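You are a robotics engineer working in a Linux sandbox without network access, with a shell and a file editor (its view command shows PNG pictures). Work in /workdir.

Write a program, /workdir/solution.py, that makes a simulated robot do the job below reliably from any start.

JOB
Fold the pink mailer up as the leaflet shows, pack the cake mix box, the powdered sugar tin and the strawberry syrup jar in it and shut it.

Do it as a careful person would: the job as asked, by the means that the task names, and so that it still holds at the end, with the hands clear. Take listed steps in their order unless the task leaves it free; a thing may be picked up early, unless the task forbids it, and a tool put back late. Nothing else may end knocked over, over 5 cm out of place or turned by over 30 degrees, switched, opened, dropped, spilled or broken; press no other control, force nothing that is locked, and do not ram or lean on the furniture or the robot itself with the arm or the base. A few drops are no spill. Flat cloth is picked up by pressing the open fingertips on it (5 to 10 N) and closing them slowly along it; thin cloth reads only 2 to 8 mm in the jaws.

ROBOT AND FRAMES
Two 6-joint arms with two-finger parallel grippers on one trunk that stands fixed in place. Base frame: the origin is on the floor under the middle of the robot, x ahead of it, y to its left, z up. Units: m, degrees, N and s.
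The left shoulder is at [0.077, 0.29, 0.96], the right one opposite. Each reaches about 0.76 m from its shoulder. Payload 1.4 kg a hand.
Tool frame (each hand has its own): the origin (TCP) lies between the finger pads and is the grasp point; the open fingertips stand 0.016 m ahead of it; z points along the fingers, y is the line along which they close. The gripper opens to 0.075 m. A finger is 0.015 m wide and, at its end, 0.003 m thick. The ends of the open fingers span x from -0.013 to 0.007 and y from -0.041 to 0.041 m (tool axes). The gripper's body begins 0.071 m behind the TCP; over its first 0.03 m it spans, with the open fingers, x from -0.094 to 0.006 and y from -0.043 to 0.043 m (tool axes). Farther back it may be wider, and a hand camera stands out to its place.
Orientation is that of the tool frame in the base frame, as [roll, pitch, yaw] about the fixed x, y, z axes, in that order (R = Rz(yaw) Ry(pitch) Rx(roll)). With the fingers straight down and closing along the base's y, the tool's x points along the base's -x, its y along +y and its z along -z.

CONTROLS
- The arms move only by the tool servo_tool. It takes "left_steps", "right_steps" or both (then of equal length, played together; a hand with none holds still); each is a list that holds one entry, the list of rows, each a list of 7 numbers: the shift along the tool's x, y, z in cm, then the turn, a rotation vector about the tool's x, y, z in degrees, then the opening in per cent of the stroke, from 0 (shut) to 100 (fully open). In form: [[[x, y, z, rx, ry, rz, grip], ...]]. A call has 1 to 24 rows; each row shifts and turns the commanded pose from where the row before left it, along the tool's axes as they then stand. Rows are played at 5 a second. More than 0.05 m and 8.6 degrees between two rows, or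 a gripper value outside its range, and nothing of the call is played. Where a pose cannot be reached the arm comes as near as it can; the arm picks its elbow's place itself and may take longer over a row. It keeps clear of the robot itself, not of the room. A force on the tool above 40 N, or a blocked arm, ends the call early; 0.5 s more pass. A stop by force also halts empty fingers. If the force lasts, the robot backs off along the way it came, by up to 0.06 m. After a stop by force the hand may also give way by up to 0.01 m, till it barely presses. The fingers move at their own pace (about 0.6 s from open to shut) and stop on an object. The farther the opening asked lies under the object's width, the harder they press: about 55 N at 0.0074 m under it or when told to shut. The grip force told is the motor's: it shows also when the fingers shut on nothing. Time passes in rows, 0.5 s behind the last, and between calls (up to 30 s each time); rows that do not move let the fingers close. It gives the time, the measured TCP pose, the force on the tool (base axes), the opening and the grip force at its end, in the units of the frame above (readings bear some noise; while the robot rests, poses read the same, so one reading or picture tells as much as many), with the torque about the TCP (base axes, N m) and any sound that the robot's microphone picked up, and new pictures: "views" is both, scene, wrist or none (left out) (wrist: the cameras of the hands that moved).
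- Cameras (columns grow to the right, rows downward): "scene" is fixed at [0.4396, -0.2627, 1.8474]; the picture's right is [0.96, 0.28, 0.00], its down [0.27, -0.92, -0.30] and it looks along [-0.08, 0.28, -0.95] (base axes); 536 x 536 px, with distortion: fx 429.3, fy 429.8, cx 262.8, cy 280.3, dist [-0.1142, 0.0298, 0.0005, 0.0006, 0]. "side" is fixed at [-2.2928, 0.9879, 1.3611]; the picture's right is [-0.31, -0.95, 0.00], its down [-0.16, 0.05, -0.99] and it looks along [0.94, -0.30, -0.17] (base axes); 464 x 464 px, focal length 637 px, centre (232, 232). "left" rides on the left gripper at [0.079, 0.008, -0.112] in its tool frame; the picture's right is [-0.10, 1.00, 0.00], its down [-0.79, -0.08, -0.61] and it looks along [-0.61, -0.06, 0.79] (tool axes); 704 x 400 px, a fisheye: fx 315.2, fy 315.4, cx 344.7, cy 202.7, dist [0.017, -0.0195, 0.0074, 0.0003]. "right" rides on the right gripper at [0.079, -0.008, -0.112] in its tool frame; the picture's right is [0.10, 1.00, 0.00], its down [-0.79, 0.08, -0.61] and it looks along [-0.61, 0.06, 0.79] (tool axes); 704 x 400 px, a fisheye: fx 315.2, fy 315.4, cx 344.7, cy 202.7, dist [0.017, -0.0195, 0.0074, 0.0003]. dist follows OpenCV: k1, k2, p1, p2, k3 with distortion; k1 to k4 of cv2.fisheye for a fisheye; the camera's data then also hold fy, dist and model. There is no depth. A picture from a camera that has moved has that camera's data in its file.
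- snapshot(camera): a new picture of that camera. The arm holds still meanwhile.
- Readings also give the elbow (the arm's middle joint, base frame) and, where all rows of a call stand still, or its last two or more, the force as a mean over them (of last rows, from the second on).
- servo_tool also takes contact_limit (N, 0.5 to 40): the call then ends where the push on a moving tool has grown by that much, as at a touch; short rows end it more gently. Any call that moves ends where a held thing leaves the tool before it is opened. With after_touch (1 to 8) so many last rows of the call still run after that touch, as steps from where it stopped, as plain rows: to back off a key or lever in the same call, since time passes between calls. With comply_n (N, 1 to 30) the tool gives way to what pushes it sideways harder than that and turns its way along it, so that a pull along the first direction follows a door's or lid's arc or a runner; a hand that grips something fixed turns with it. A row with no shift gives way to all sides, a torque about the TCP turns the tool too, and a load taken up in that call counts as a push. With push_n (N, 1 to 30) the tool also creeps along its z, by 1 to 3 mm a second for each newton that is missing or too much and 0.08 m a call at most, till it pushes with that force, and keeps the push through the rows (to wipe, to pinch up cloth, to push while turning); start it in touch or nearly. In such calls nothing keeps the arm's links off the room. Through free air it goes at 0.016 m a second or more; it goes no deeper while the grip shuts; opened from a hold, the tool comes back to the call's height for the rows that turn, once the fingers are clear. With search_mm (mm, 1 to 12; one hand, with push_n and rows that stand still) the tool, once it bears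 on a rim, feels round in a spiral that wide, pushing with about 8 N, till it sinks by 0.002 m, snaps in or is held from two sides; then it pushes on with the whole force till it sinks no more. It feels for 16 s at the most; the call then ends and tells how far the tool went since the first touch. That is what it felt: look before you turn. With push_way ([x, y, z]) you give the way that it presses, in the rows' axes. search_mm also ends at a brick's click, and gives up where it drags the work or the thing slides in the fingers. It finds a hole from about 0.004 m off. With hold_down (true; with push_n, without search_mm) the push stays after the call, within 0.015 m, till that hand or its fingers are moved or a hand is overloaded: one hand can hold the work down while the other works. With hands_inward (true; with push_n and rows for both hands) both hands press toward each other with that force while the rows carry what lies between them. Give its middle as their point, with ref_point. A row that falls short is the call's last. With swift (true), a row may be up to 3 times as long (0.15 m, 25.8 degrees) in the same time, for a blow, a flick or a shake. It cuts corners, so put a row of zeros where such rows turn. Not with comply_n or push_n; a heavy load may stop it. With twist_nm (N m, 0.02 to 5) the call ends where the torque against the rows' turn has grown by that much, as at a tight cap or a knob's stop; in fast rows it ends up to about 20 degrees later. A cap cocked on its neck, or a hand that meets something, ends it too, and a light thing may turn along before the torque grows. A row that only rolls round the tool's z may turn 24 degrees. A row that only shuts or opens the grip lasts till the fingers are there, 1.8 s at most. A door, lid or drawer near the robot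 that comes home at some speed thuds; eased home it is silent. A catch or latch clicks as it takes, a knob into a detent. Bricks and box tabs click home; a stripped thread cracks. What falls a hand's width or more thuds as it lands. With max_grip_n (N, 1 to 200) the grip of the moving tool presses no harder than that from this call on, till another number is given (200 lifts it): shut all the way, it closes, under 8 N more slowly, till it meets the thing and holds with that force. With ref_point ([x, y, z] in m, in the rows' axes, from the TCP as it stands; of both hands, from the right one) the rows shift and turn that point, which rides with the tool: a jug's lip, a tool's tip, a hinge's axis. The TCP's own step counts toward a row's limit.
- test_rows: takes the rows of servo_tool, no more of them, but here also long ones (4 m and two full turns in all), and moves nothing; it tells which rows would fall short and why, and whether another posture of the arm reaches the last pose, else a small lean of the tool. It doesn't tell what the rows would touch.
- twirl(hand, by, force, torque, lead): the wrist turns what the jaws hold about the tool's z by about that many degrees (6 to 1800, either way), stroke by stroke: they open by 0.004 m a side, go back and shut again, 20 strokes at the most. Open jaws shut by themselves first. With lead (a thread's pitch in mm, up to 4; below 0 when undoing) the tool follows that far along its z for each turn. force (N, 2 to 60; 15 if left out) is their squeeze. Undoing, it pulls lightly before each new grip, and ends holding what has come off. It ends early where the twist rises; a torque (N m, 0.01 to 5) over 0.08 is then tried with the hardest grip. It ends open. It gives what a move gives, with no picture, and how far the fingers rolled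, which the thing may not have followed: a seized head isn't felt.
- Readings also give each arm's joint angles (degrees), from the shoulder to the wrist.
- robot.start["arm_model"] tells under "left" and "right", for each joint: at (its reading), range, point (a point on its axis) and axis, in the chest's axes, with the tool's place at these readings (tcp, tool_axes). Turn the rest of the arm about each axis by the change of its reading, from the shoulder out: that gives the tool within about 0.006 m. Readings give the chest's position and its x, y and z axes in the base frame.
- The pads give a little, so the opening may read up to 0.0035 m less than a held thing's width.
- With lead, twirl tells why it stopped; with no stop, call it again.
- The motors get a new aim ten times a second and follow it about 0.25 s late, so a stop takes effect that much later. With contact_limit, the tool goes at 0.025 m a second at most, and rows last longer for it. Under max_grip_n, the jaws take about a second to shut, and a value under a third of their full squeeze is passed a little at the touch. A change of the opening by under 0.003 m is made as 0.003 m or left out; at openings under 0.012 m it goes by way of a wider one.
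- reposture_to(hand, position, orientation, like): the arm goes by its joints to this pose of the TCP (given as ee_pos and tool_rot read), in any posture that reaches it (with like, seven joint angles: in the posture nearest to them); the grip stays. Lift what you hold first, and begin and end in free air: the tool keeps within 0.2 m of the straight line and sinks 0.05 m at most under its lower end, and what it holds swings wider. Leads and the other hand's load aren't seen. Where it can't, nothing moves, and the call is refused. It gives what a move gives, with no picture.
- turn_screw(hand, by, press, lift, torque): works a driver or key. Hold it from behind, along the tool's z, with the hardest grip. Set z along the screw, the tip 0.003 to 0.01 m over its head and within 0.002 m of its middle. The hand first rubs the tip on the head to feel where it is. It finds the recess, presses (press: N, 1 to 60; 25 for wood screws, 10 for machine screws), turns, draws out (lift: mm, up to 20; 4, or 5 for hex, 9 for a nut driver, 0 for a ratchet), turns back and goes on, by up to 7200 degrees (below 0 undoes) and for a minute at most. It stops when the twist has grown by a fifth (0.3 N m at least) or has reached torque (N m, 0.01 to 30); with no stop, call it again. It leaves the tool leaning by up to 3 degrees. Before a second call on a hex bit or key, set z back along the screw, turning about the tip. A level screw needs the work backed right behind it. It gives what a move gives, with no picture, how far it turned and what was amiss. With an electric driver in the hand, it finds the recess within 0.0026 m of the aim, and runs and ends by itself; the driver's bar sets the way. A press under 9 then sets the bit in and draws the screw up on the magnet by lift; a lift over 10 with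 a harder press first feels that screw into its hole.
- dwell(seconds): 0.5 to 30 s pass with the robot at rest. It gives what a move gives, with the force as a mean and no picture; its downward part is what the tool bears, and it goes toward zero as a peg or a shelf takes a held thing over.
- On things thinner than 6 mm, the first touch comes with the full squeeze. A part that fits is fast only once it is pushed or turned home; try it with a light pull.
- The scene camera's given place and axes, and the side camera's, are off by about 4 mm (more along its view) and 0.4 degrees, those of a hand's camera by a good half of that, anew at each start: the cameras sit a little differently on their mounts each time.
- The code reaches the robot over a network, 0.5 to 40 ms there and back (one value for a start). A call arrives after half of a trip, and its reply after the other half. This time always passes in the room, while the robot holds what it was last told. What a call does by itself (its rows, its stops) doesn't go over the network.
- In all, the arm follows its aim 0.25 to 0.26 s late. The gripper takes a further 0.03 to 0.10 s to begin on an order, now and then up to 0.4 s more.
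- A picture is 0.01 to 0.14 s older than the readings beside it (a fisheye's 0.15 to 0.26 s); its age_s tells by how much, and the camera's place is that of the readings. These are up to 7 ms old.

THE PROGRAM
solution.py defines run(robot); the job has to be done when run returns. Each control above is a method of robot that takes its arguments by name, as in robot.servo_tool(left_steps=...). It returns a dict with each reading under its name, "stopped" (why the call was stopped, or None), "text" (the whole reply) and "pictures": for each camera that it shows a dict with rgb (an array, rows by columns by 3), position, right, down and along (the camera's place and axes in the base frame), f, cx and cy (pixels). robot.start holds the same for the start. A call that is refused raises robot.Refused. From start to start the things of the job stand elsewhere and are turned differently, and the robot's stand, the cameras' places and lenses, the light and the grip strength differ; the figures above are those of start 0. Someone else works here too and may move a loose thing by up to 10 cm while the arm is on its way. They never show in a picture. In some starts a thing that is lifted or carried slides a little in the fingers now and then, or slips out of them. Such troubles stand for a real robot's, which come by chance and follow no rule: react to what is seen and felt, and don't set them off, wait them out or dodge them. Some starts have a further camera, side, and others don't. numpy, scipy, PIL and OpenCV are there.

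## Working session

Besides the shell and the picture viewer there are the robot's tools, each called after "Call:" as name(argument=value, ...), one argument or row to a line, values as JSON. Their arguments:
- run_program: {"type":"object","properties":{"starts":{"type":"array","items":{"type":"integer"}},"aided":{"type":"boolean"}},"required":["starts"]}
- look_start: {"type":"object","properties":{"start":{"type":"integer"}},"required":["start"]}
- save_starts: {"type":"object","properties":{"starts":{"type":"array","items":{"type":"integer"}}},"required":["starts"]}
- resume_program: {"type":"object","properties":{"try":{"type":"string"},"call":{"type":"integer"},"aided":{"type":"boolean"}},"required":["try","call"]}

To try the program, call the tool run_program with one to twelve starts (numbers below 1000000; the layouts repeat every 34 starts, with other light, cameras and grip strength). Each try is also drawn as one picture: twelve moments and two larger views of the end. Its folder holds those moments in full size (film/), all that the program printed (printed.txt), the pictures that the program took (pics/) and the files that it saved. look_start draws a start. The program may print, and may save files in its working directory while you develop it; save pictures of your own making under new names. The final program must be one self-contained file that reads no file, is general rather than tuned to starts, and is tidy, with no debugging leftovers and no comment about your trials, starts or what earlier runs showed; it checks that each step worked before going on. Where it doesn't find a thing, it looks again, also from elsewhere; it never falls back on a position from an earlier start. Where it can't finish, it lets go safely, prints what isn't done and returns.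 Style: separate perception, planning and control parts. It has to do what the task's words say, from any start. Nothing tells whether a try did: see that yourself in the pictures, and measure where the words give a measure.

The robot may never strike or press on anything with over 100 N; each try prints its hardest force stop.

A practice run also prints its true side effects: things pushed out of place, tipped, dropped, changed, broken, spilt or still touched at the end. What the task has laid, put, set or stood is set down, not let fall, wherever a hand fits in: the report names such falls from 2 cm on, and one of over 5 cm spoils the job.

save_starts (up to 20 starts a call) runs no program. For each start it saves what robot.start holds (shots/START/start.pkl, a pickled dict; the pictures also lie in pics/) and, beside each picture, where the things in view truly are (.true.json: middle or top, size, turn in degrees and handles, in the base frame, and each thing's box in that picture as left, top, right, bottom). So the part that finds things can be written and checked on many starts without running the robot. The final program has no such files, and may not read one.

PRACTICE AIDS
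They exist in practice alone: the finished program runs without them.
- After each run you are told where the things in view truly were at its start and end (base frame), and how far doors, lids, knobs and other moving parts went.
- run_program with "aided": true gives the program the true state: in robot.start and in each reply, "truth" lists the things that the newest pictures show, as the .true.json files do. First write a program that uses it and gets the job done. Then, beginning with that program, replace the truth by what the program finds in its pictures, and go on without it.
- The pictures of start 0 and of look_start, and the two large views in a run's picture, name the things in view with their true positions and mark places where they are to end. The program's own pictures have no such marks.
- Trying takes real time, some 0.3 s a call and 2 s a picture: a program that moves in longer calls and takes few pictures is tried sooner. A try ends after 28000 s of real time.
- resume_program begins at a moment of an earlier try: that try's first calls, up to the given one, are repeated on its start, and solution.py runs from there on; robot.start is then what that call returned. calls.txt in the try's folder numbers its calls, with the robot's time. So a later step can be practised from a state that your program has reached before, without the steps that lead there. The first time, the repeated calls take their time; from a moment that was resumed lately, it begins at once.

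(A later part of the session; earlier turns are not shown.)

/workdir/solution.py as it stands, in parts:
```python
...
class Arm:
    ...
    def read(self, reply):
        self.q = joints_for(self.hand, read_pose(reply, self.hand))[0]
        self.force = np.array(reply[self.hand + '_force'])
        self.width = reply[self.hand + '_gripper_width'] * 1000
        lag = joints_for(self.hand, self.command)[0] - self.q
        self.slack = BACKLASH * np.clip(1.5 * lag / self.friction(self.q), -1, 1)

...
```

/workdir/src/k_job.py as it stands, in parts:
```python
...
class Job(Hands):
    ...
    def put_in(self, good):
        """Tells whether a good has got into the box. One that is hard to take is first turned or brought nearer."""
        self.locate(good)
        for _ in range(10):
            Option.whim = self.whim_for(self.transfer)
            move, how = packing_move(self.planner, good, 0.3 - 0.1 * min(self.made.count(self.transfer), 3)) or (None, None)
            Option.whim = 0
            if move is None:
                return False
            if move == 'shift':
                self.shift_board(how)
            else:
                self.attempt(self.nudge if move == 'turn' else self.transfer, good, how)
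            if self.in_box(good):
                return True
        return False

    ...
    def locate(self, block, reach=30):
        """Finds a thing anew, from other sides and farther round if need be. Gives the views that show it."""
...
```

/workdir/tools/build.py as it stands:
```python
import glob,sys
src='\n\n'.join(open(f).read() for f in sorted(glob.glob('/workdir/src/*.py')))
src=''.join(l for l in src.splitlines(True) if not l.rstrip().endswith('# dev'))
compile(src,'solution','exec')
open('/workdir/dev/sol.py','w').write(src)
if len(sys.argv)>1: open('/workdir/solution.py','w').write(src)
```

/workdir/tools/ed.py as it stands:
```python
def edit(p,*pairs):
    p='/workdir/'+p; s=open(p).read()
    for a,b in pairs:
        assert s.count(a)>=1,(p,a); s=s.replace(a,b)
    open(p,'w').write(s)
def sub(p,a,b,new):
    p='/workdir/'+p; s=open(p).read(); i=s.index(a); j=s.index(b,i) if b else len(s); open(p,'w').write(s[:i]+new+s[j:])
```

```bash
cd /workdir; cmp solution.py keep/sol_108.py && echo same; ls runs/108_start339 runs/108_start339/film | head -40
```

```text
same
runs/108_start339:
calls.txt
film
film.png
pics
printed.txt
solution.py

runs/108_start339/film:
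00_0s.png
01_52s.png
02_92s.png
03_136s.png
04_195s.png
05_278s.png
06_345s.png
07_481s.png
08_661s.png
09_818s.png
10_961s.png
11_1115s.png
```

View /workdir/runs/108_start346/film.png

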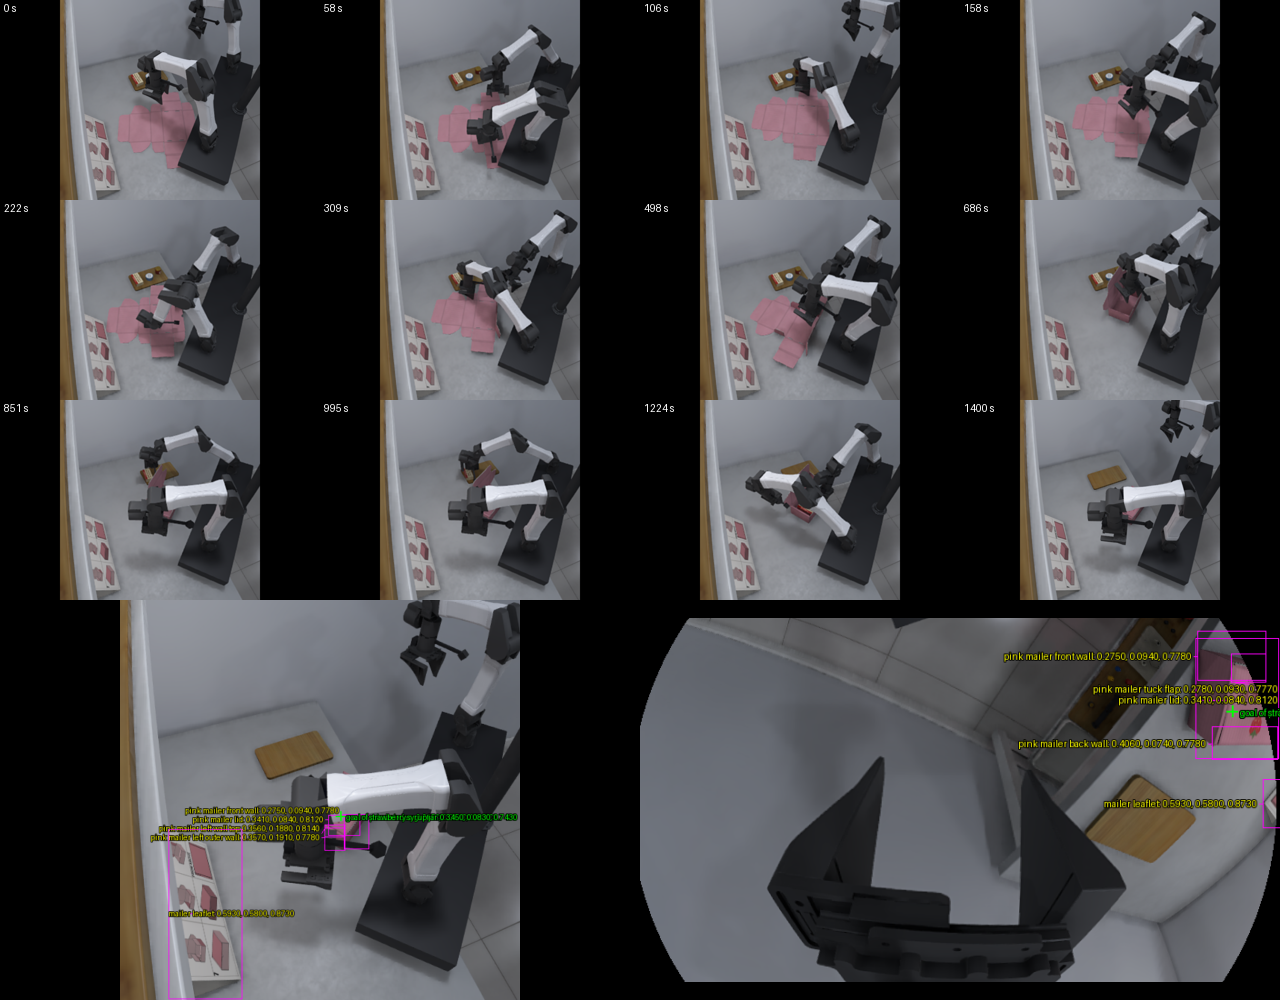

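```bash
cd /workdir; ls runs/108_start343/pics | tail -12; python3 - <<'EOF'
import glob,cv2,numpy as np
tiles=[]
for s in range(339,351):
    fs=sorted(glob.glob(f'runs/108_start{s}/pics/*.png')+glob.glob(f'runs/108_start{s}/pics/*.jpg'))
    best=None
    for f in fs[-6:]:
        im=cv2.imread(f)
        h=cv2.cvtColor(im,cv2.COLOR_BGR2HSV)
        pink=(((h[...,0]>160)|(h[...,0]<5))&(h[...,1]>50)).sum()
        if best is None or pink>best[0]*0.6: best=(max(pink,best[0] if best else 0),f,im)
    im=cv2.resize(best[2],(528,300)); cv2.putText(im,f'{s} {best[1].split("/")[-1]}',(5,20),0,0.6,(0,255,255),2); tiles.append(im)
cv2.imwrite('/tmp/ends108.png',np.vstack([np.hstack(tiles[i:i+3]) for i in range(0,12,3)]))
EOF
```

```text
927_right.json
927_right.png
958_right.json
958_right.png
978_left.json
978_left.png
979_right.json
979_right.png
984_right.json
984_right.png
985_left.json
985_left.png
```

View /tmp/ends108.png

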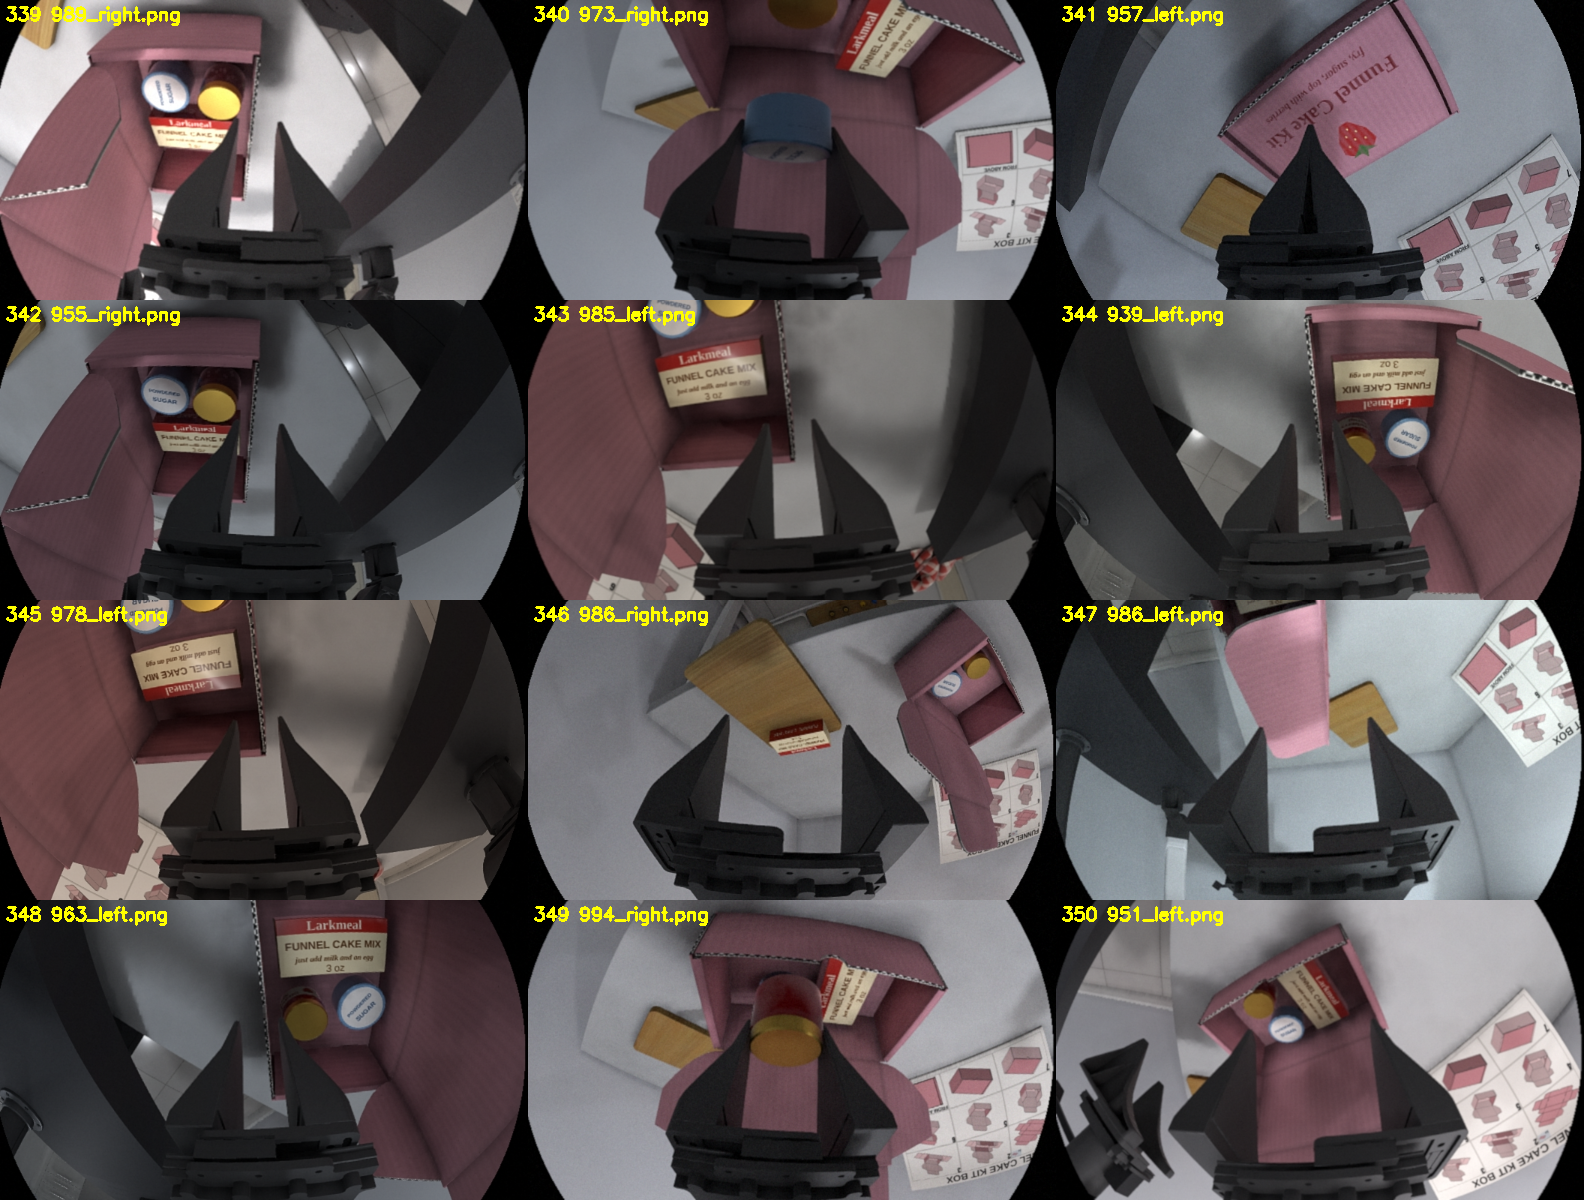

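```bash
cd /workdir; python3 - <<'EOF'
import glob,cv2,numpy as np,os
tiles=[]
for s in range(339,351):
    fs=sorted(glob.glob(f'runs/108_start{s}/pics/*.png'),key=lambda f:int(os.path.basename(f).split('_')[0]))
    best=None
    for f in fs[-5:]:
        im=cv2.imread(f)
        h=cv2.cvtColor(im,cv2.COLOR_BGR2HSV)
        pink=(((h[...,0]>160)|(h[...,0]<5))&(h[...,1]>50)).sum()
        if best is None or pink>best[0]*0.4: best=(max(pink,best[0] if best else 0),f,im)
    im=cv2.resize(best[2],(528,300)); cv2.putText(im,f'{s} {best[1].split("/")[-1]}',(5,20),0,0.6,(0,255,255),2); tiles.append(im)
cv2.imwrite('/tmp/ends108.png',np.vstack([np.hstack(tiles[i:i+3]) for i in range(0,12,3)]))
EOF
```

```text
(no output)
```

View /tmp/ends108.png

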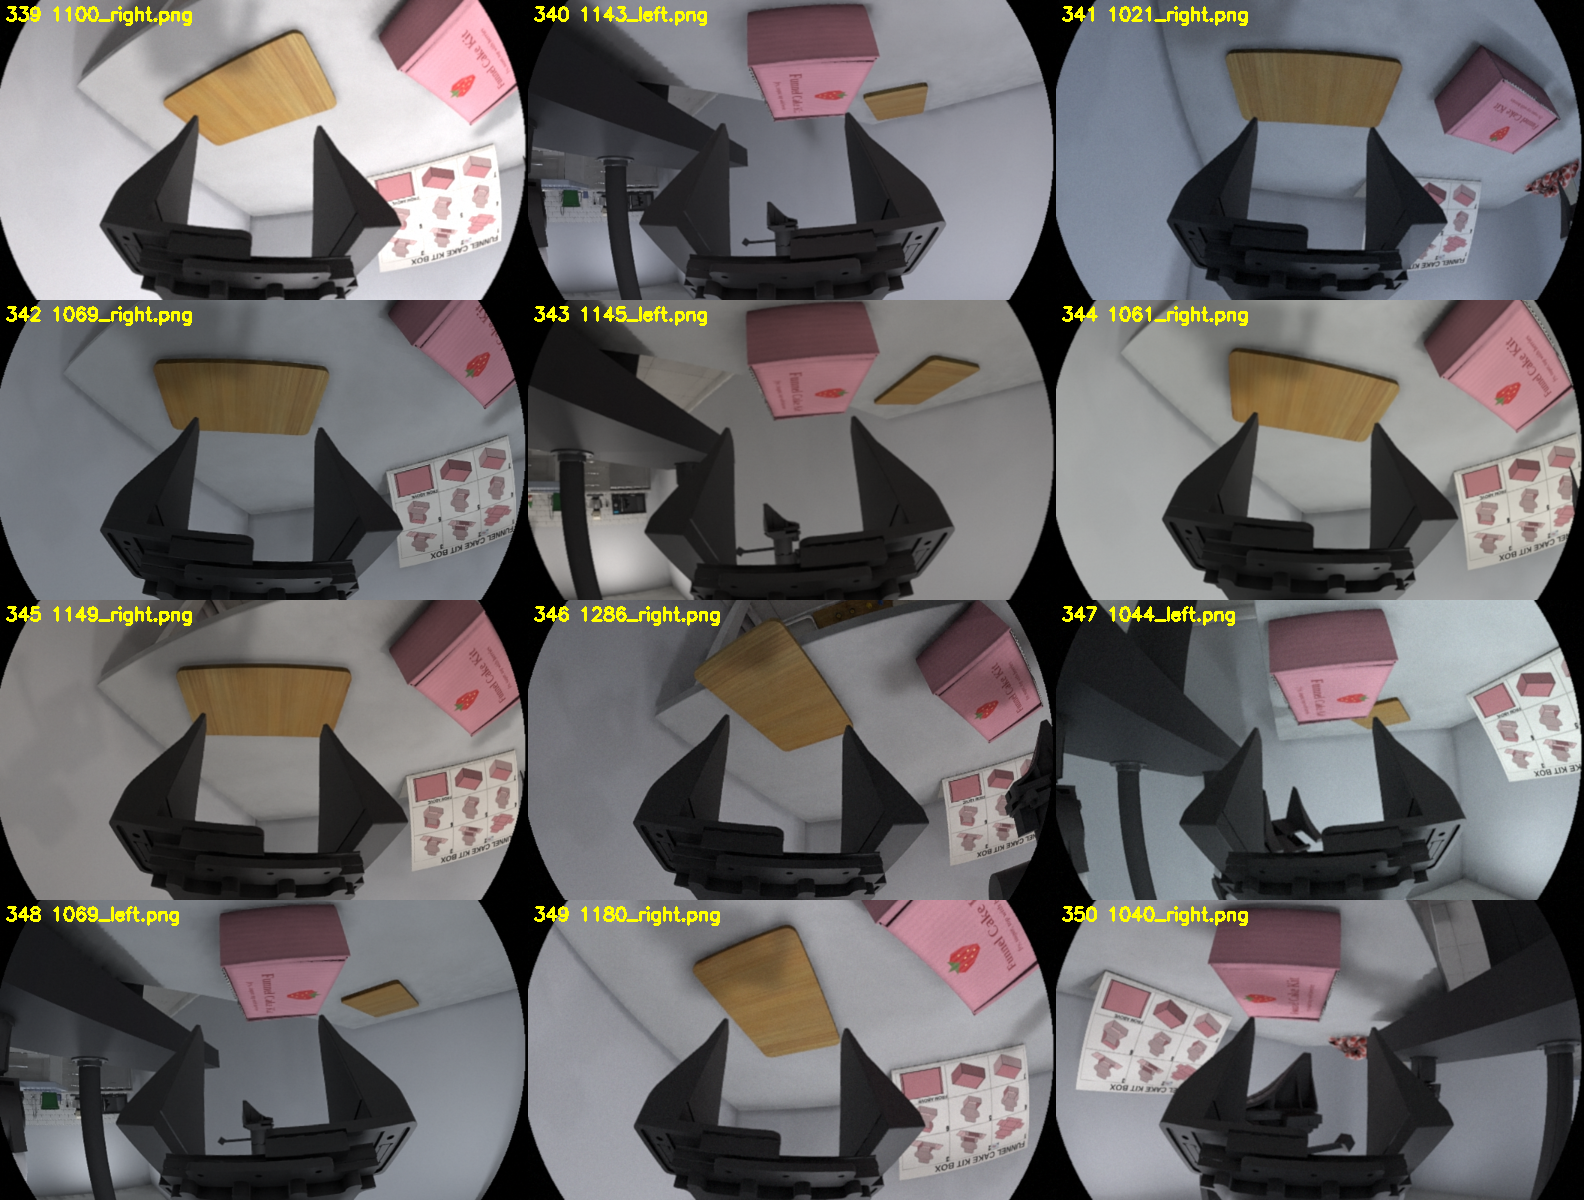

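```bash
cd /workdir; python3 - <<'EOF'
import ast,re,collections
src=open('solution.py').read(); t=ast.parse(src)
names=collections.Counter(re.findall(r'[A-Za-z_][A-Za-z_0-9]*',src))
for n in ast.walk(t):
    if isinstance(n,(ast.FunctionDef,ast.ClassDef)) and names[n.name]<2 and not n.name.startswith('__'): print('unused def',n.name,n.lineno)
    if isinstance(n,(ast.Import,ast.ImportFrom)):
        for a in n.names:
            nm=(a.asname or a.name).split('.')[0]
            if names[nm]<2: print('unused import',nm)
for n in t.body:
    if isinstance(n,ast.Assign):
        for x in ast.walk(n.targets[0]):
            if isinstance(x,ast.Name) and names[x.id]<2: print('unused const',x.id,n.lineno)
print(max(len(l) for l in src.splitlines()), sum(len(l)>140 for l in src.splitlines()))
EOF
grep -n -i "open(\|pickle\|truth\|trial\|start [0-9]\|earlier run\|debug\|todo\|imwrite\|sleep\|traceback" solution.py; grep -n "print(" solution.py; sed -n 1,45p solution.py
```

```text
unused def run 3262
168 36
2128:    """One arm: its readings, what it was last told, and the errors between readings and truth."""
2790:                print(f"{self.rig.reply['t']:.0f} s: a press on the rim ended early: {stop}")
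2969:                print('Not done:', ', '.join(dict.fromkeys(title for title, *_ in steps[k:])))
2973:            print('Not done: putting the board back')
2981:            print(f"{self.rig.reply['t']:.0f} s: stopped {title}: {trouble}")
2983:        print(f"{self.rig.reply['t']:.0f} s: done with {title}", *[move.__name__ for move in self.made], sep=', ')
2991:            print(f'The arms stay where they are: {trouble}')
3003:            print(f"{self.rig.reply['t']:.0f} s: {move.__name__} broke off: {trouble}")
3216:                print(f'The {good.name} was let go in the box and is seen nowhere else; it is taken to be in there')
"""Fold the pink mailer as its leaflet shows, pack the three goods in it and shut it.

Parts: geometry, models of robot and mailer, perception, planning, control, the steps of the job.
Lengths are in millimetres and angles in degrees, except for joint angles (radians).
"""
import re
from copy import copy, deepcopy
from dataclasses import dataclass, field, replace
from heapq import heappop, heappush
from itertools import product

import cv2
import numpy as np
from scipy.spatial import ConvexHull
from scipy.spatial.distance import cdist
from scipy.spatial.transform import Rotation


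class Trouble(Exception):
    """A step could not be done as planned."""


# ---------------------------------------------------------------------------------------------
# Geometry
# ---------------------------------------------------------------------------------------------

def cos(a):
    return np.cos(np.radians(a))


def sin(a):
    return np.sin(np.radians(a))


def wrap(a):
    return (a + 180) % 360 - 180


def rx(a):
    c, s = cos(a), sin(a)
    return np.array([[1, 0, 0], [0, c, -s], [0, s, c]])


def ry(a):
    c, s = cos(a), sin(a)
```

```bash
cd /workdir; grep -n "def transfer" -B2 -A75 src/j_moves.py; grep -n "def packing_move" -A48 src/g_stands.py; awk '$0 ~ /./' runs/108_start346/calls.txt | sed -n '845,880p' | cut -c1-200
```

```text
436-        return held
437-
438:    def transfer(self, good, plan):
439-        """Carries a good as planned."""
440-        hand, (_, take, *planned) = self.hover(plan, good)
441-        arm, level, held = self.arms[hand], np.eye(4), self.grasp(hand, good, take)
442-        slip, grasp = inverse(take.pose) @ arm.pose(), inverse(take.pose) @ good.pose
443-
444-        def due():
445-            return [replace(w, pose=w.pose @ slip, width=held) for w in plan.ways(self.mailer)[hand][2:]]
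446-
447-        self.planner.blocks.remove(good)
448-        try:
449-            arm.weight = WEIGHT[good.name]
450-            self.move({hand: [replace(take.moved(level, z=45), width=held)]}, carrying=True)
451-            arm.load = apply(inverse(take.pose), good.corners())
452-            self.go({hand: due()[0]}, carrying=True)
453-            if plan.options[0].make is pack_ways:
454-                self.eyes.follow([self.eyes.view(hand)], reach=90)
455-            above, lower, put = due()
456-            self.move({hand: [above, lower]}, hold=1, carrying=True)
457-            self.rig.settle([hand], 2)
458-            self.move({hand: [put.moved(level, z=5)]}, step=8, hold=1, carrying=True)
459-            self.rig.settle([hand], 2)
460-            self.move({hand: [put.moved(level, z=-1)]}, step=3, hold=1, carrying=True)
461-            self.note('put', self.mailer.pose, hand)  # dev
462-        finally:
463-            good.pose = self.resting(arm.pose() @ inverse(slip) @ grasp)
464-            self.planner.blocks.append(good)
465-        self.rig.grip(hand, planned[-1].width)
466-        self.move({hand: [replace(w, width=arm.goal.width) for w in (lower, above)]})
467-
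468-    def adjust(self, good):
469-        """Takes a good that stands in the box, and slides it to its place."""
470-        (hand, (_, lower, take, end, *away)), = self.approach(adjust_plan, good).items()
471-        self.move({hand: [lower]})
472-        held, start = self.grasp(hand, good, take), self.arms[hand].pose()
473-        self.move({hand: [replace(w, width=held).moved(np.eye(4), z=2) for w in (take, end)]}, step=5, hold=1)
474-        self.rig.settle([hand], 2)
475-        self.move({hand: [replace(end, width=held)]}, hold=1)
476-        good.pose = self.resting(self.arms[hand].pose() @ inverse(start) @ good.pose)
477-        self.rig.grip(hand, end.width)
478-        self.move({hand: away})
479-
480-    def resting(self, pose):
481-        """The pose of a good once it stands on what is under it."""
482-        board, place = self.planner.block('board'), pose[:3, 3]
483-        height = (board.size[2] if outside(apply(inverse(board.pose), place), board.edges) < 0 else
484-                  CARD if outside(apply(inverse(self.mailer.pose), place), EDGES[0]) < 0 else 0)
485-        return poses_of([place_of(pose)], TABLE + height)[0]
486-
487-    def wing(self, side):
488-        """Folds a wing flat onto the lid, so that it springs back no farther than upright."""
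489-        (hand, ways), (other, holding) = self.approach(wing_plan, side).items()
490-        M = self.mailer.pose
491-        self.move({hand: [ways[1]], other: [holding[1]]}, hold=1)
492-        self.rig.settle([other], 2)
493-        self.rig.grip(other, 0, 30)
494-        hold = self.arms[other].goal
495-        self.move({hand: ways[2:-1], other: [replace(hold, force=np.r_[-0.5 * w.force[:2], -10]) for w in ways[2:-1]]}, step=12, hold=3)
496-        self.note('sweep', M, hand, other, truth=1)  # dev
497-        self.move({hand: [w.moved(M) for w in ways[-3:-6:-1]] + ways[-1:]}, step=20)
498-        self.move({other: [hold]})
499-        self.rig.grip(other, holding[0].width)
500-        self.move({other: [holding[0]]}, step=20)
501-        self.eyes.expect({('wing', side): 90}, 6)
502-        self.eyes.expect({'lid': self.mailer.angle('lid')}, 4)
503-
504-    def twist(self, plan):
505-        """Turns the flap level, and hands it over to the hand that will shut the lid. Gives that hand and its waypoints."""
506-        (other, turning), = self.approach(lambda _: Plan(plan.value, plan.options[:1])).items()
507-        hand, ways, M = OTHER[other], plan.options[1].ways(self.mailer), self.mailer.pose
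508-        self.move({other: [turning[1]]}, hold=1)
509-        self.rig.settle([other], 2)
510-        if self.rig.grip(other, 0) < 1.2:
511-            raise Trouble('the jaws missed the flap')
512-        self.note('gripped', M, other, truth=1)  # dev
513-        self.move({other: turning[2:-2]}, step=15, hold=2)
168:def packing_move(planner, good, enough):
169-    """What to do next to get a good into the box: 'carry' or 'turn' it by a plan, or 'shift' the board by a vector;
170-    None if there is no way. It goes straight into the box if that is worth `enough`."""
171-    direct = pack_plan(planner, good)
172-    if direct.value > enough:
173-        return 'carry', direct
174-    fetch = fetch_plan(planner, good)
175-    if fetch.value > 0.45:
176-        return 'carry', fetch
177-    plan = max(direct, fetch, key=lambda p: p.value)
178-    by, value = nearing_shift(planner, good, max(plan.value, 0) + 0.1)
179-    turn_plan = Plan(0) if good.round or value > 0.45 else nudge_plan(planner, good)
180-    if turn_plan.options:
181-        return 'turn', turn_plan
182-    if by is None and plan.value < 0:
183-        by = freeing_shift(planner, good)
184-    if by is not None:
185-        return 'shift', by
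186-    return ('carry', plan) if plan.options else None
187-
188-
189-def next_stop(planner, target):
190-    """Where to slide the mailer next on its way to the target pose, keeping off the other things."""
191-    start, end = place_of(planner.mailer.pose), place_of(target)
192-    detours = np.random.default_rng(0).normal(0, 1, (120, 3)) * np.outer(np.linspace(0, 1, 120), (70, 70, 18))
193-    wanted = min(*margins(planner, [start, end]), 12)
194-
195-    def cost(detour):
196-        via = (start + end) / 2 + detour
197-        tight = wanted - margins(planner, np.vstack([np.linspace(start, via, 6), np.linspace(via, end, 6)])).min()
198-        return max(tight - 2, 0) + 0.05 * np.linalg.norm(detour * (1, 1, 3))
199-
200-    detour = min(detours, key=cost)
201-    leg = (start + end) / 2 + detour - start if detour.any() else end - start
202-    return poses_of([start + leg / np.ceil(max(np.linalg.norm(leg[:2]) / 170, abs(leg[2]) / 36, 1e-3))], TABLE)[0]
845 904.2 s reposture_to
846 904.2 s snapshot
847 905.2 s test_rows
848 909.9 s servo_tool
849 910.0 s test_rows
850 910.7 s servo_tool
851 910.8 s snapshot
852 910.9 s test_rows
853 912.7 s servo_tool
854 912.7 s test_rows
855 913.7 s servo_tool
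856 913.7 s test_rows
857 914.8 s servo_tool
858 914.9 s test_rows
859 915.8 s servo_tool
860 915.8 s test_rows
861 917.2 s servo_tool
862 917.2 s test_rows
863 918.4 s servo_tool
864 918.4 s test_rows
865 920.3 s servo_tool
866 920.4 s test_rows
867 923.1 s servo_tool
868 923.2 s test_rows
869 923.9 s servo_tool
870 923.9 s test_rows
871 925.2 s servo_tool
872 925.2 s test_rows
873 926.2 s servo_tool
874 926.4 s test_rows
875 931.1 s servo_tool
876 931.2 s test_rows
877 932.7 s servo_tool
878 933.5 s reposture_to
879 933.5 s snapshot
880 936.7 s test_rows
```

```bash
cd /workdir; sed -n 400,437p src/j_moves.py; grep -n "def grasp_ways\|def take_ways\|def pack_ways\|def fetch_ways\|def pack_plan\|def fetch_plan\|def grips\|def grasps" src/*.py; sed -n '/^def pack_ways/,/^def nudge_ways/p' src/f1_steps.py | head -120; python3 - <<'EOF'
import glob,cv2,numpy as np,os
fs=sorted(glob.glob('runs/108_start346/pics/*.png'),key=lambda f:int(os.path.basename(f).split('_')[0]))
fs=[f for f in fs if 790<=int(os.path.basename(f).split('_')[0])<=1075]
print(len(fs),[os.path.basename(f)[:-4] for f in fs])
tiles=[]
for f in fs[:24]:
    im=cv2.resize(cv2.imread(f),(396,225)); cv2.putText(im,os.path.basename(f),(5,20),0,0.6,(0,255,255),2); tiles.append(im)
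while len(tiles)%4: tiles.append(np.zeros_like(tiles[0]))
cv2.imwrite('/tmp/m346.png',np.vstack([np.hstack(tiles[i:i+4]) for i in range(0,len(tiles),4)]))
EOF
```

```text
                           for height, n, part in ((17, 0, 0), (15, 5, 0.7), (14, 10, 1), (14, 20, 1), (15, force, 0.8))]
            self.move({hand: [rest]}, step=5)
            try:
                self.move({hand: ways}, step=5, hold=1)
            except Stopped as stop:
                print(f"{self.rig.reply['t']:.0f} s: a press on the rim ended early: {stop}")
            self.note('pressed', self.mailer.pose, hand, truth=2)  # dev
            self.move({hand: [ways[0], rest]})
            if self.rig.clicks - clicks >= 2:
                break
        self.move({hand: [astride(self.mailer, side, 25, 30)]})

    def take_over(self, side):
        """A hand takes hold of a rolled side, and the other one lets go."""
        hand, holder = HANDS[side > 0], self.planner.keeper
        if apart(self.arms[hand].pose(), astride(self.mailer, side, 25, 13).pose)[0] > 15:
            self.move({hand: self.approach(seat_plan, side)[hand][1:]}, step=10)
        self.move({hand: [astride(self.mailer, side, 25, 13)]})
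        if self.rig.grip(hand, 0) < 5:
            raise Trouble('the jaws missed the side')
        if holder:
            self.let_go(holder)
        self.planner.keeper = hand

    def grasp(self, hand, good, take):
        """Lowers open jaws round a good, once they stand well over it, and shuts them. Gives the width that they reach."""
        level = np.eye(4)
        for height, within in ((32, 2.5), (12, 3), (0, 2)):
            self.move({hand: [take.moved(level, z=height)]}, step=8, hold=1)
            if self.arms[hand].miss()[2] < -11 and height < 30:
                raise Trouble(f'a finger came down on the {good.name}')
            self.rig.settle([hand], within)
        held = self.rig.grip(hand, 0, 14)
        self.note('taken', good.pose, hand)  # dev
        if abs(held - good.size[0]) > 8:
            raise Trouble(f'the jaws missed the {good.name}')
        return held

src/f1_steps.py:319:def take_ways(grasp, source):
src/f1_steps.py:351:def pack_ways(mailer, good, place, lean, spin, skew):
src/f1_steps.py:356:def pack_plan(planner, good):
src/f1_steps.py:404:def fetch_ways(_, good, grasp, spin, target=None):
src/f1_steps.py:427:def fetch_plan(planner, good):
def pack_ways(mailer, good, place, lean, spin, skew):
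    """Take a good from where it stands, and set it in its place in the box."""
    return take_ways(grasp_of(good, lean), good.pose @ frame(rz(spin))) + put_ways(mailer, good, place, lean, skew)


def pack_plan(planner, good):
    leans, spins, skews = PLACES[good.name][1], range(0, 360, 20 if good.round else 180), (0, 15, -15) if good.round else (0,)
    across, place = {hand: max(-side * good.pose[1, 3], 0) / 1000 for hand, side in zip(HANDS, SIDES)}, place_for(planner, good)[0]
    return planner.best([Option(0.004 * abs(skew) + 0.02 * abs(lean - leans[0]) + across[hand], hand, pack_ways, good, place, lean, spin, skew)
                         for hand, lean, spin, skew in product(HANDS, leans, spins, skews)])


def adjust_ways(mailer, good, now, place, lean, tilt, part):
    """Jaws that take a good in the box, a `part` of the way from its place to where it is `now`, and slide it there."""
    spot = np.array([now[0], place[1] + part * (now[1] - place[1])])
    down, up = (put_ways(mailer, good, p, lean, 0, tilt) for p in (spot, spot + place - now))
    return [replace(w, width=good.size[0] + 12) for w in down] + up[::-1]


def adjust_plan(planner, good):
    now, leans = (inverse(planner.mailer.pose) @ good.pose)[:2, 3], PLACES[good.name][1]
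    place, tilts = place_for(planner, good)[0], -np.sign(now[0]) * np.array([0, 5, 9, 13])
    return planner.best([Option(0.5 * (1 - part) + 0.02 * abs(lean - leans[0]) + 0.03 * abs(tilt), hand, adjust_ways, good, now, place, lean, tilt, part)
                         for hand, lean, tilt, part in product(HANDS, (*leans, leans[0] - 5), tilts, (1, 0.75, 0.5, 0.3))])


def free_spots(planner, good, hand, far):
    """Poses on the table or the board, about `far` from the arm's foot, where a good may stand for a while."""
    board = planner.block('board')
    spots = np.array(list(product(range(280, 700, 20), range(-560, 560, 20), [TABLE])), float)
    radial = np.degrees(np.arctan2(*(spots - MOUNT[hand]).T[1::-1]))
    rim = np.vstack([good.outline, (good.outline + np.roll(good.outline, 1, 0)) / 2])
    poses, worth = [], []
    for spin in (0,) if good.round else (0, 30, -30, 60, -60):
        turns = np.array([rz(a - 90 + spin) for a in radial])
        feet = spots[:, None] + (turns[:, :, :2] @ rim.T).transpose(0, 2, 1)
        on_board = -outside(apply(inverse(board.pose), spots), board.edges) - 35
        room = np.minimum(outside(apply(inverse(board.pose), feet), board.edges).min(1) - 12, -outside(spots, planner.table) - 25)
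        room = np.minimum(np.maximum(room, on_board), outside(apply(inverse(planner.mailer.pose), feet), EDGES[0]).min(1) - 50)
        room = np.minimum(room, np.linalg.norm((spots - good.pose[:3, 3])[:, :2], axis=1) - 25)
        for b in planner.blocks:
            if b is not good and b is not board:
                room = np.minimum(room, outside(apply(inverse(b.pose), feet), b.edges).min(1) - 15)
        for k in np.flatnonzero(room > 0):
            poses.append(frame(turns[k], spots[k] + (0, 0, board.size[2] * (on_board[k] > 0))))
            worth.append(min(room[k], 25) - 0.15 * abs(np.linalg.norm(spots[k, :2] - MOUNT[hand][:2]) - far) - 0.2 * abs(spin))
    chosen = []
    for k in np.argsort(worth)[::-1]:
        if len(chosen) < 10 and all(max(np.divide(apart(poses[k], c), (45, 20))) > 1 for c in chosen):
            chosen.append(poses[k])
    return chosen


def fetch_ways(_, good, grasp, spin, target=None):
    """Take a good and, if there is a target, set it down there."""
    ways = take_ways(grasp, good.pose @ frame(rz(spin)))
    if target is not None:
        over, put = take_ways(replace(grasp, width=min(OPEN, good.size[0] + 14)), target)
        ways += [over, put.moved(target, z=25), put]
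    return ways


def take_plan(planner, good, hand):
    """Takes a good in whatever grasp reaches it."""
    slants = [(0, 0)] if good.round else list(product((0, 8, -8, 15, -15), (0, 10, -10, 18, -18)))
    grasps = [(0.003 * lean + 0.025 * np.hypot(*slant), grasp_of(good, lean, *slant)) for lean, slant in product((0, 15, 30, 42, 50, 55), slants)]
    spins = range(0, 360, 10 if good.round else 180)
    return planner.best([Option(cost, hand, fetch_ways, good, grasp, spin) for (cost, grasp), spin in product(grasps, spins)])


def take_value(planner, moved, good):
    """How well a good could be taken if things stood elsewhere; `moved` gives their motions by name."""
    supposed = planner.supposing(floor=0, blocks=[b.at(moved.get(b.name, np.eye(4)) @ b.pose) for b in planner.blocks])
    return max(take_plan(supposed, supposed.block(good.name), hand).value for hand in HANDS)


def fetch_plan(planner, good):
    """Takes a far good and sets it down where it can be taken anew."""
    for plan in sorted((take_plan(planner, good, hand) for hand in HANDS), key=lambda p: -p.value):
        for take in plan.options:
            lean = np.degrees(np.arccos(-take.args[1].pose[2, 2]))
            for spot in free_spots(planner, good, take.hand, np.interp(lean, [30, 55], [440, 560])):
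                puts = planner.best([Option(take.cost, take.hand, fetch_ways, *take.args, spot @ frame(rz(spin)))
                                     for spin in range(0, 360, 20 if good.round else 180)], floor=min(plan.value, 0.6 - take.cost) - 0.01)
                if puts.options and pack_plan(planner.supposing(floor=0.4), good.at(spot)).options:
                    return puts
    return Plan(planner.floor)


def resting_on(planner, pose, margin):
    """The board, if a good with this pose has its middle so far inside of that."""
    board = planner.block('board')
    return board if outside(apply(inverse(board.pose), pose[:3, 3]), board.edges) < -margin else None


def nudge_ways(_, place, camera, lean, good):
24 ['799_left', '800_right', '804_right', '807_right', '818_right', '821_right', '824_right', '855_right', '859_right', '878_right', '886_right', '897_right', '902_right', '930_right', '933_right', '953_right', '956_right', '959_right', '986_right', '989_right', '994_right', '1028_right', '1031_right', '1058_right']
```

View /tmp/m346.png

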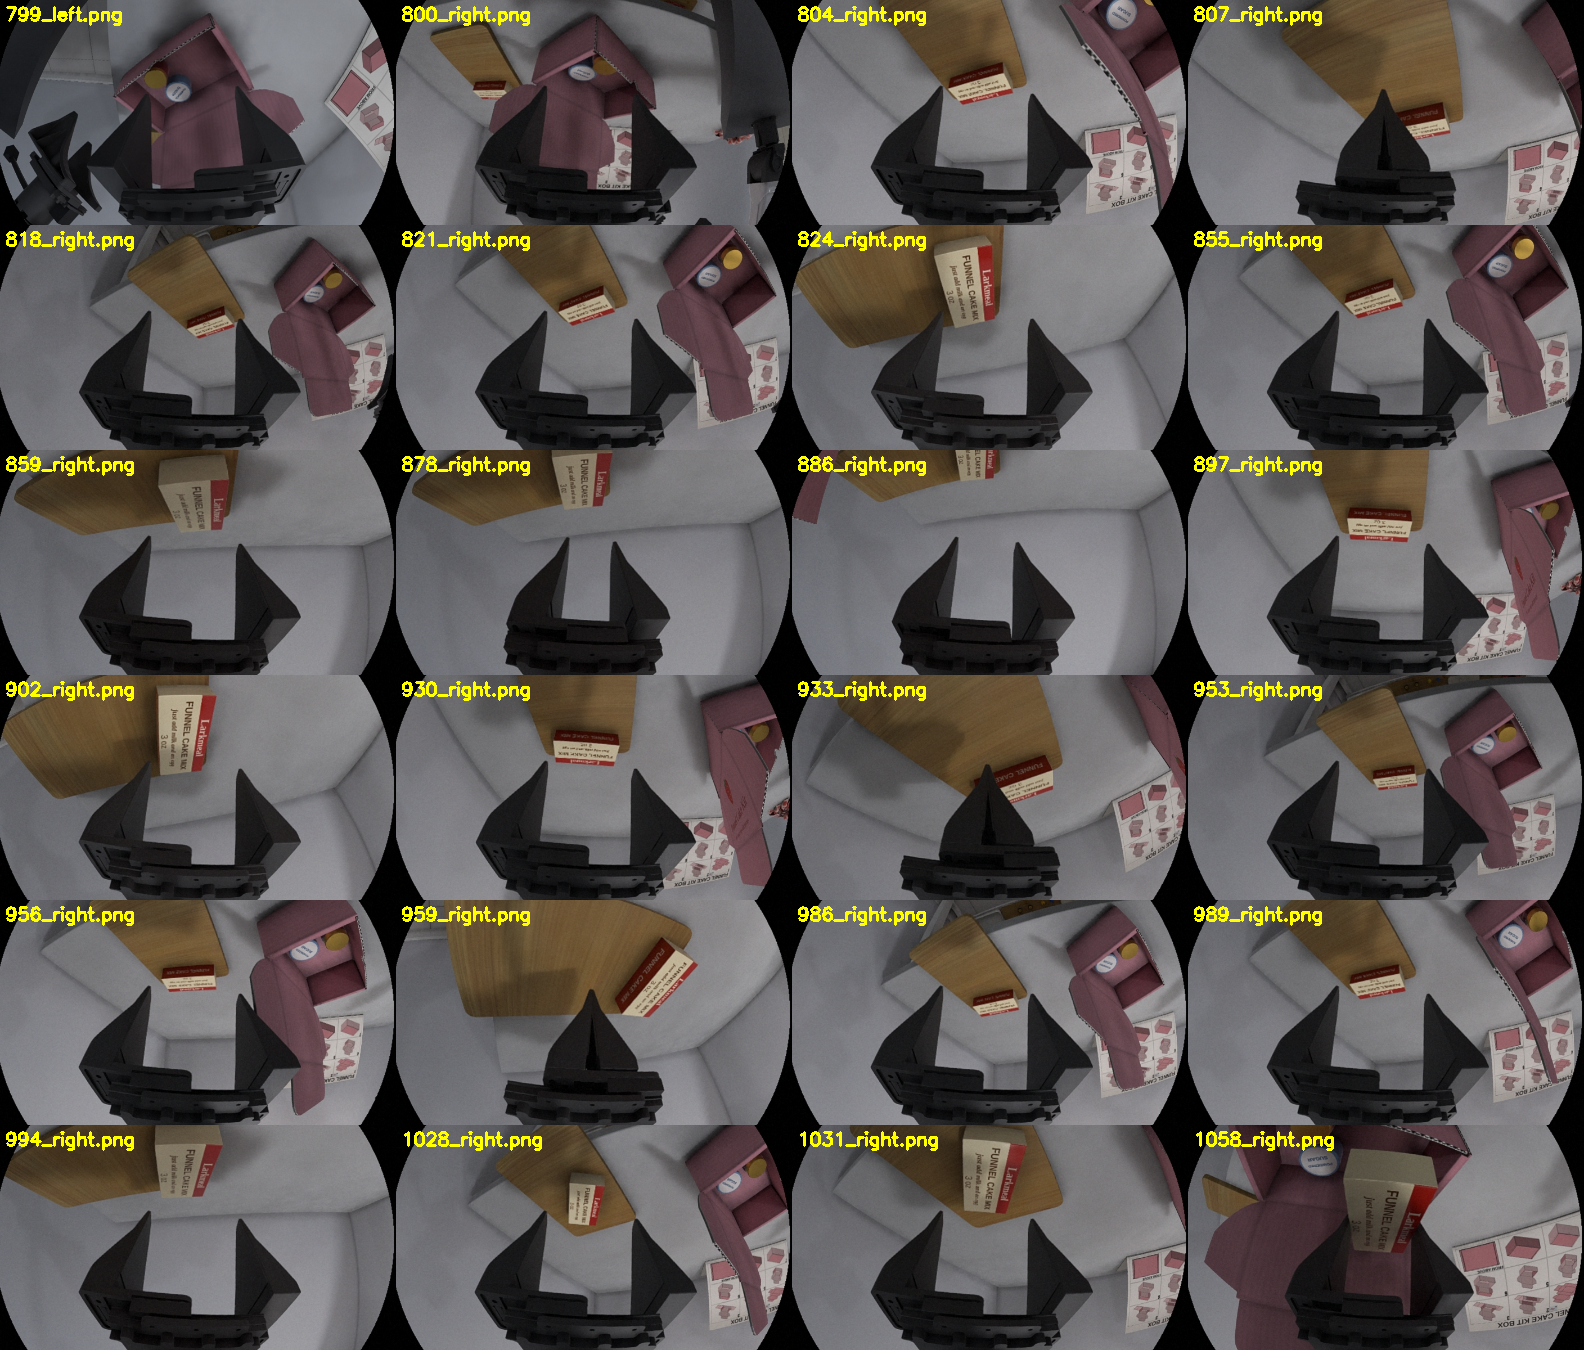

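```bash
cd /workdir; PYTHONPATH=tools python3 - <<'EOF'
from ed import *
edit('src/k_job.py',("""        self.locate(good)
        for _ in range(10):""","""        self.locate(good)
        for _ in range(15):"""))
EOF
python3 tools/build.py X; diff solution.py keep/sol_108.py; cp solution.py keep/sol_109.py
```

```text
3185c3185
<         for _ in range(15):
---
>         for _ in range(10):
```

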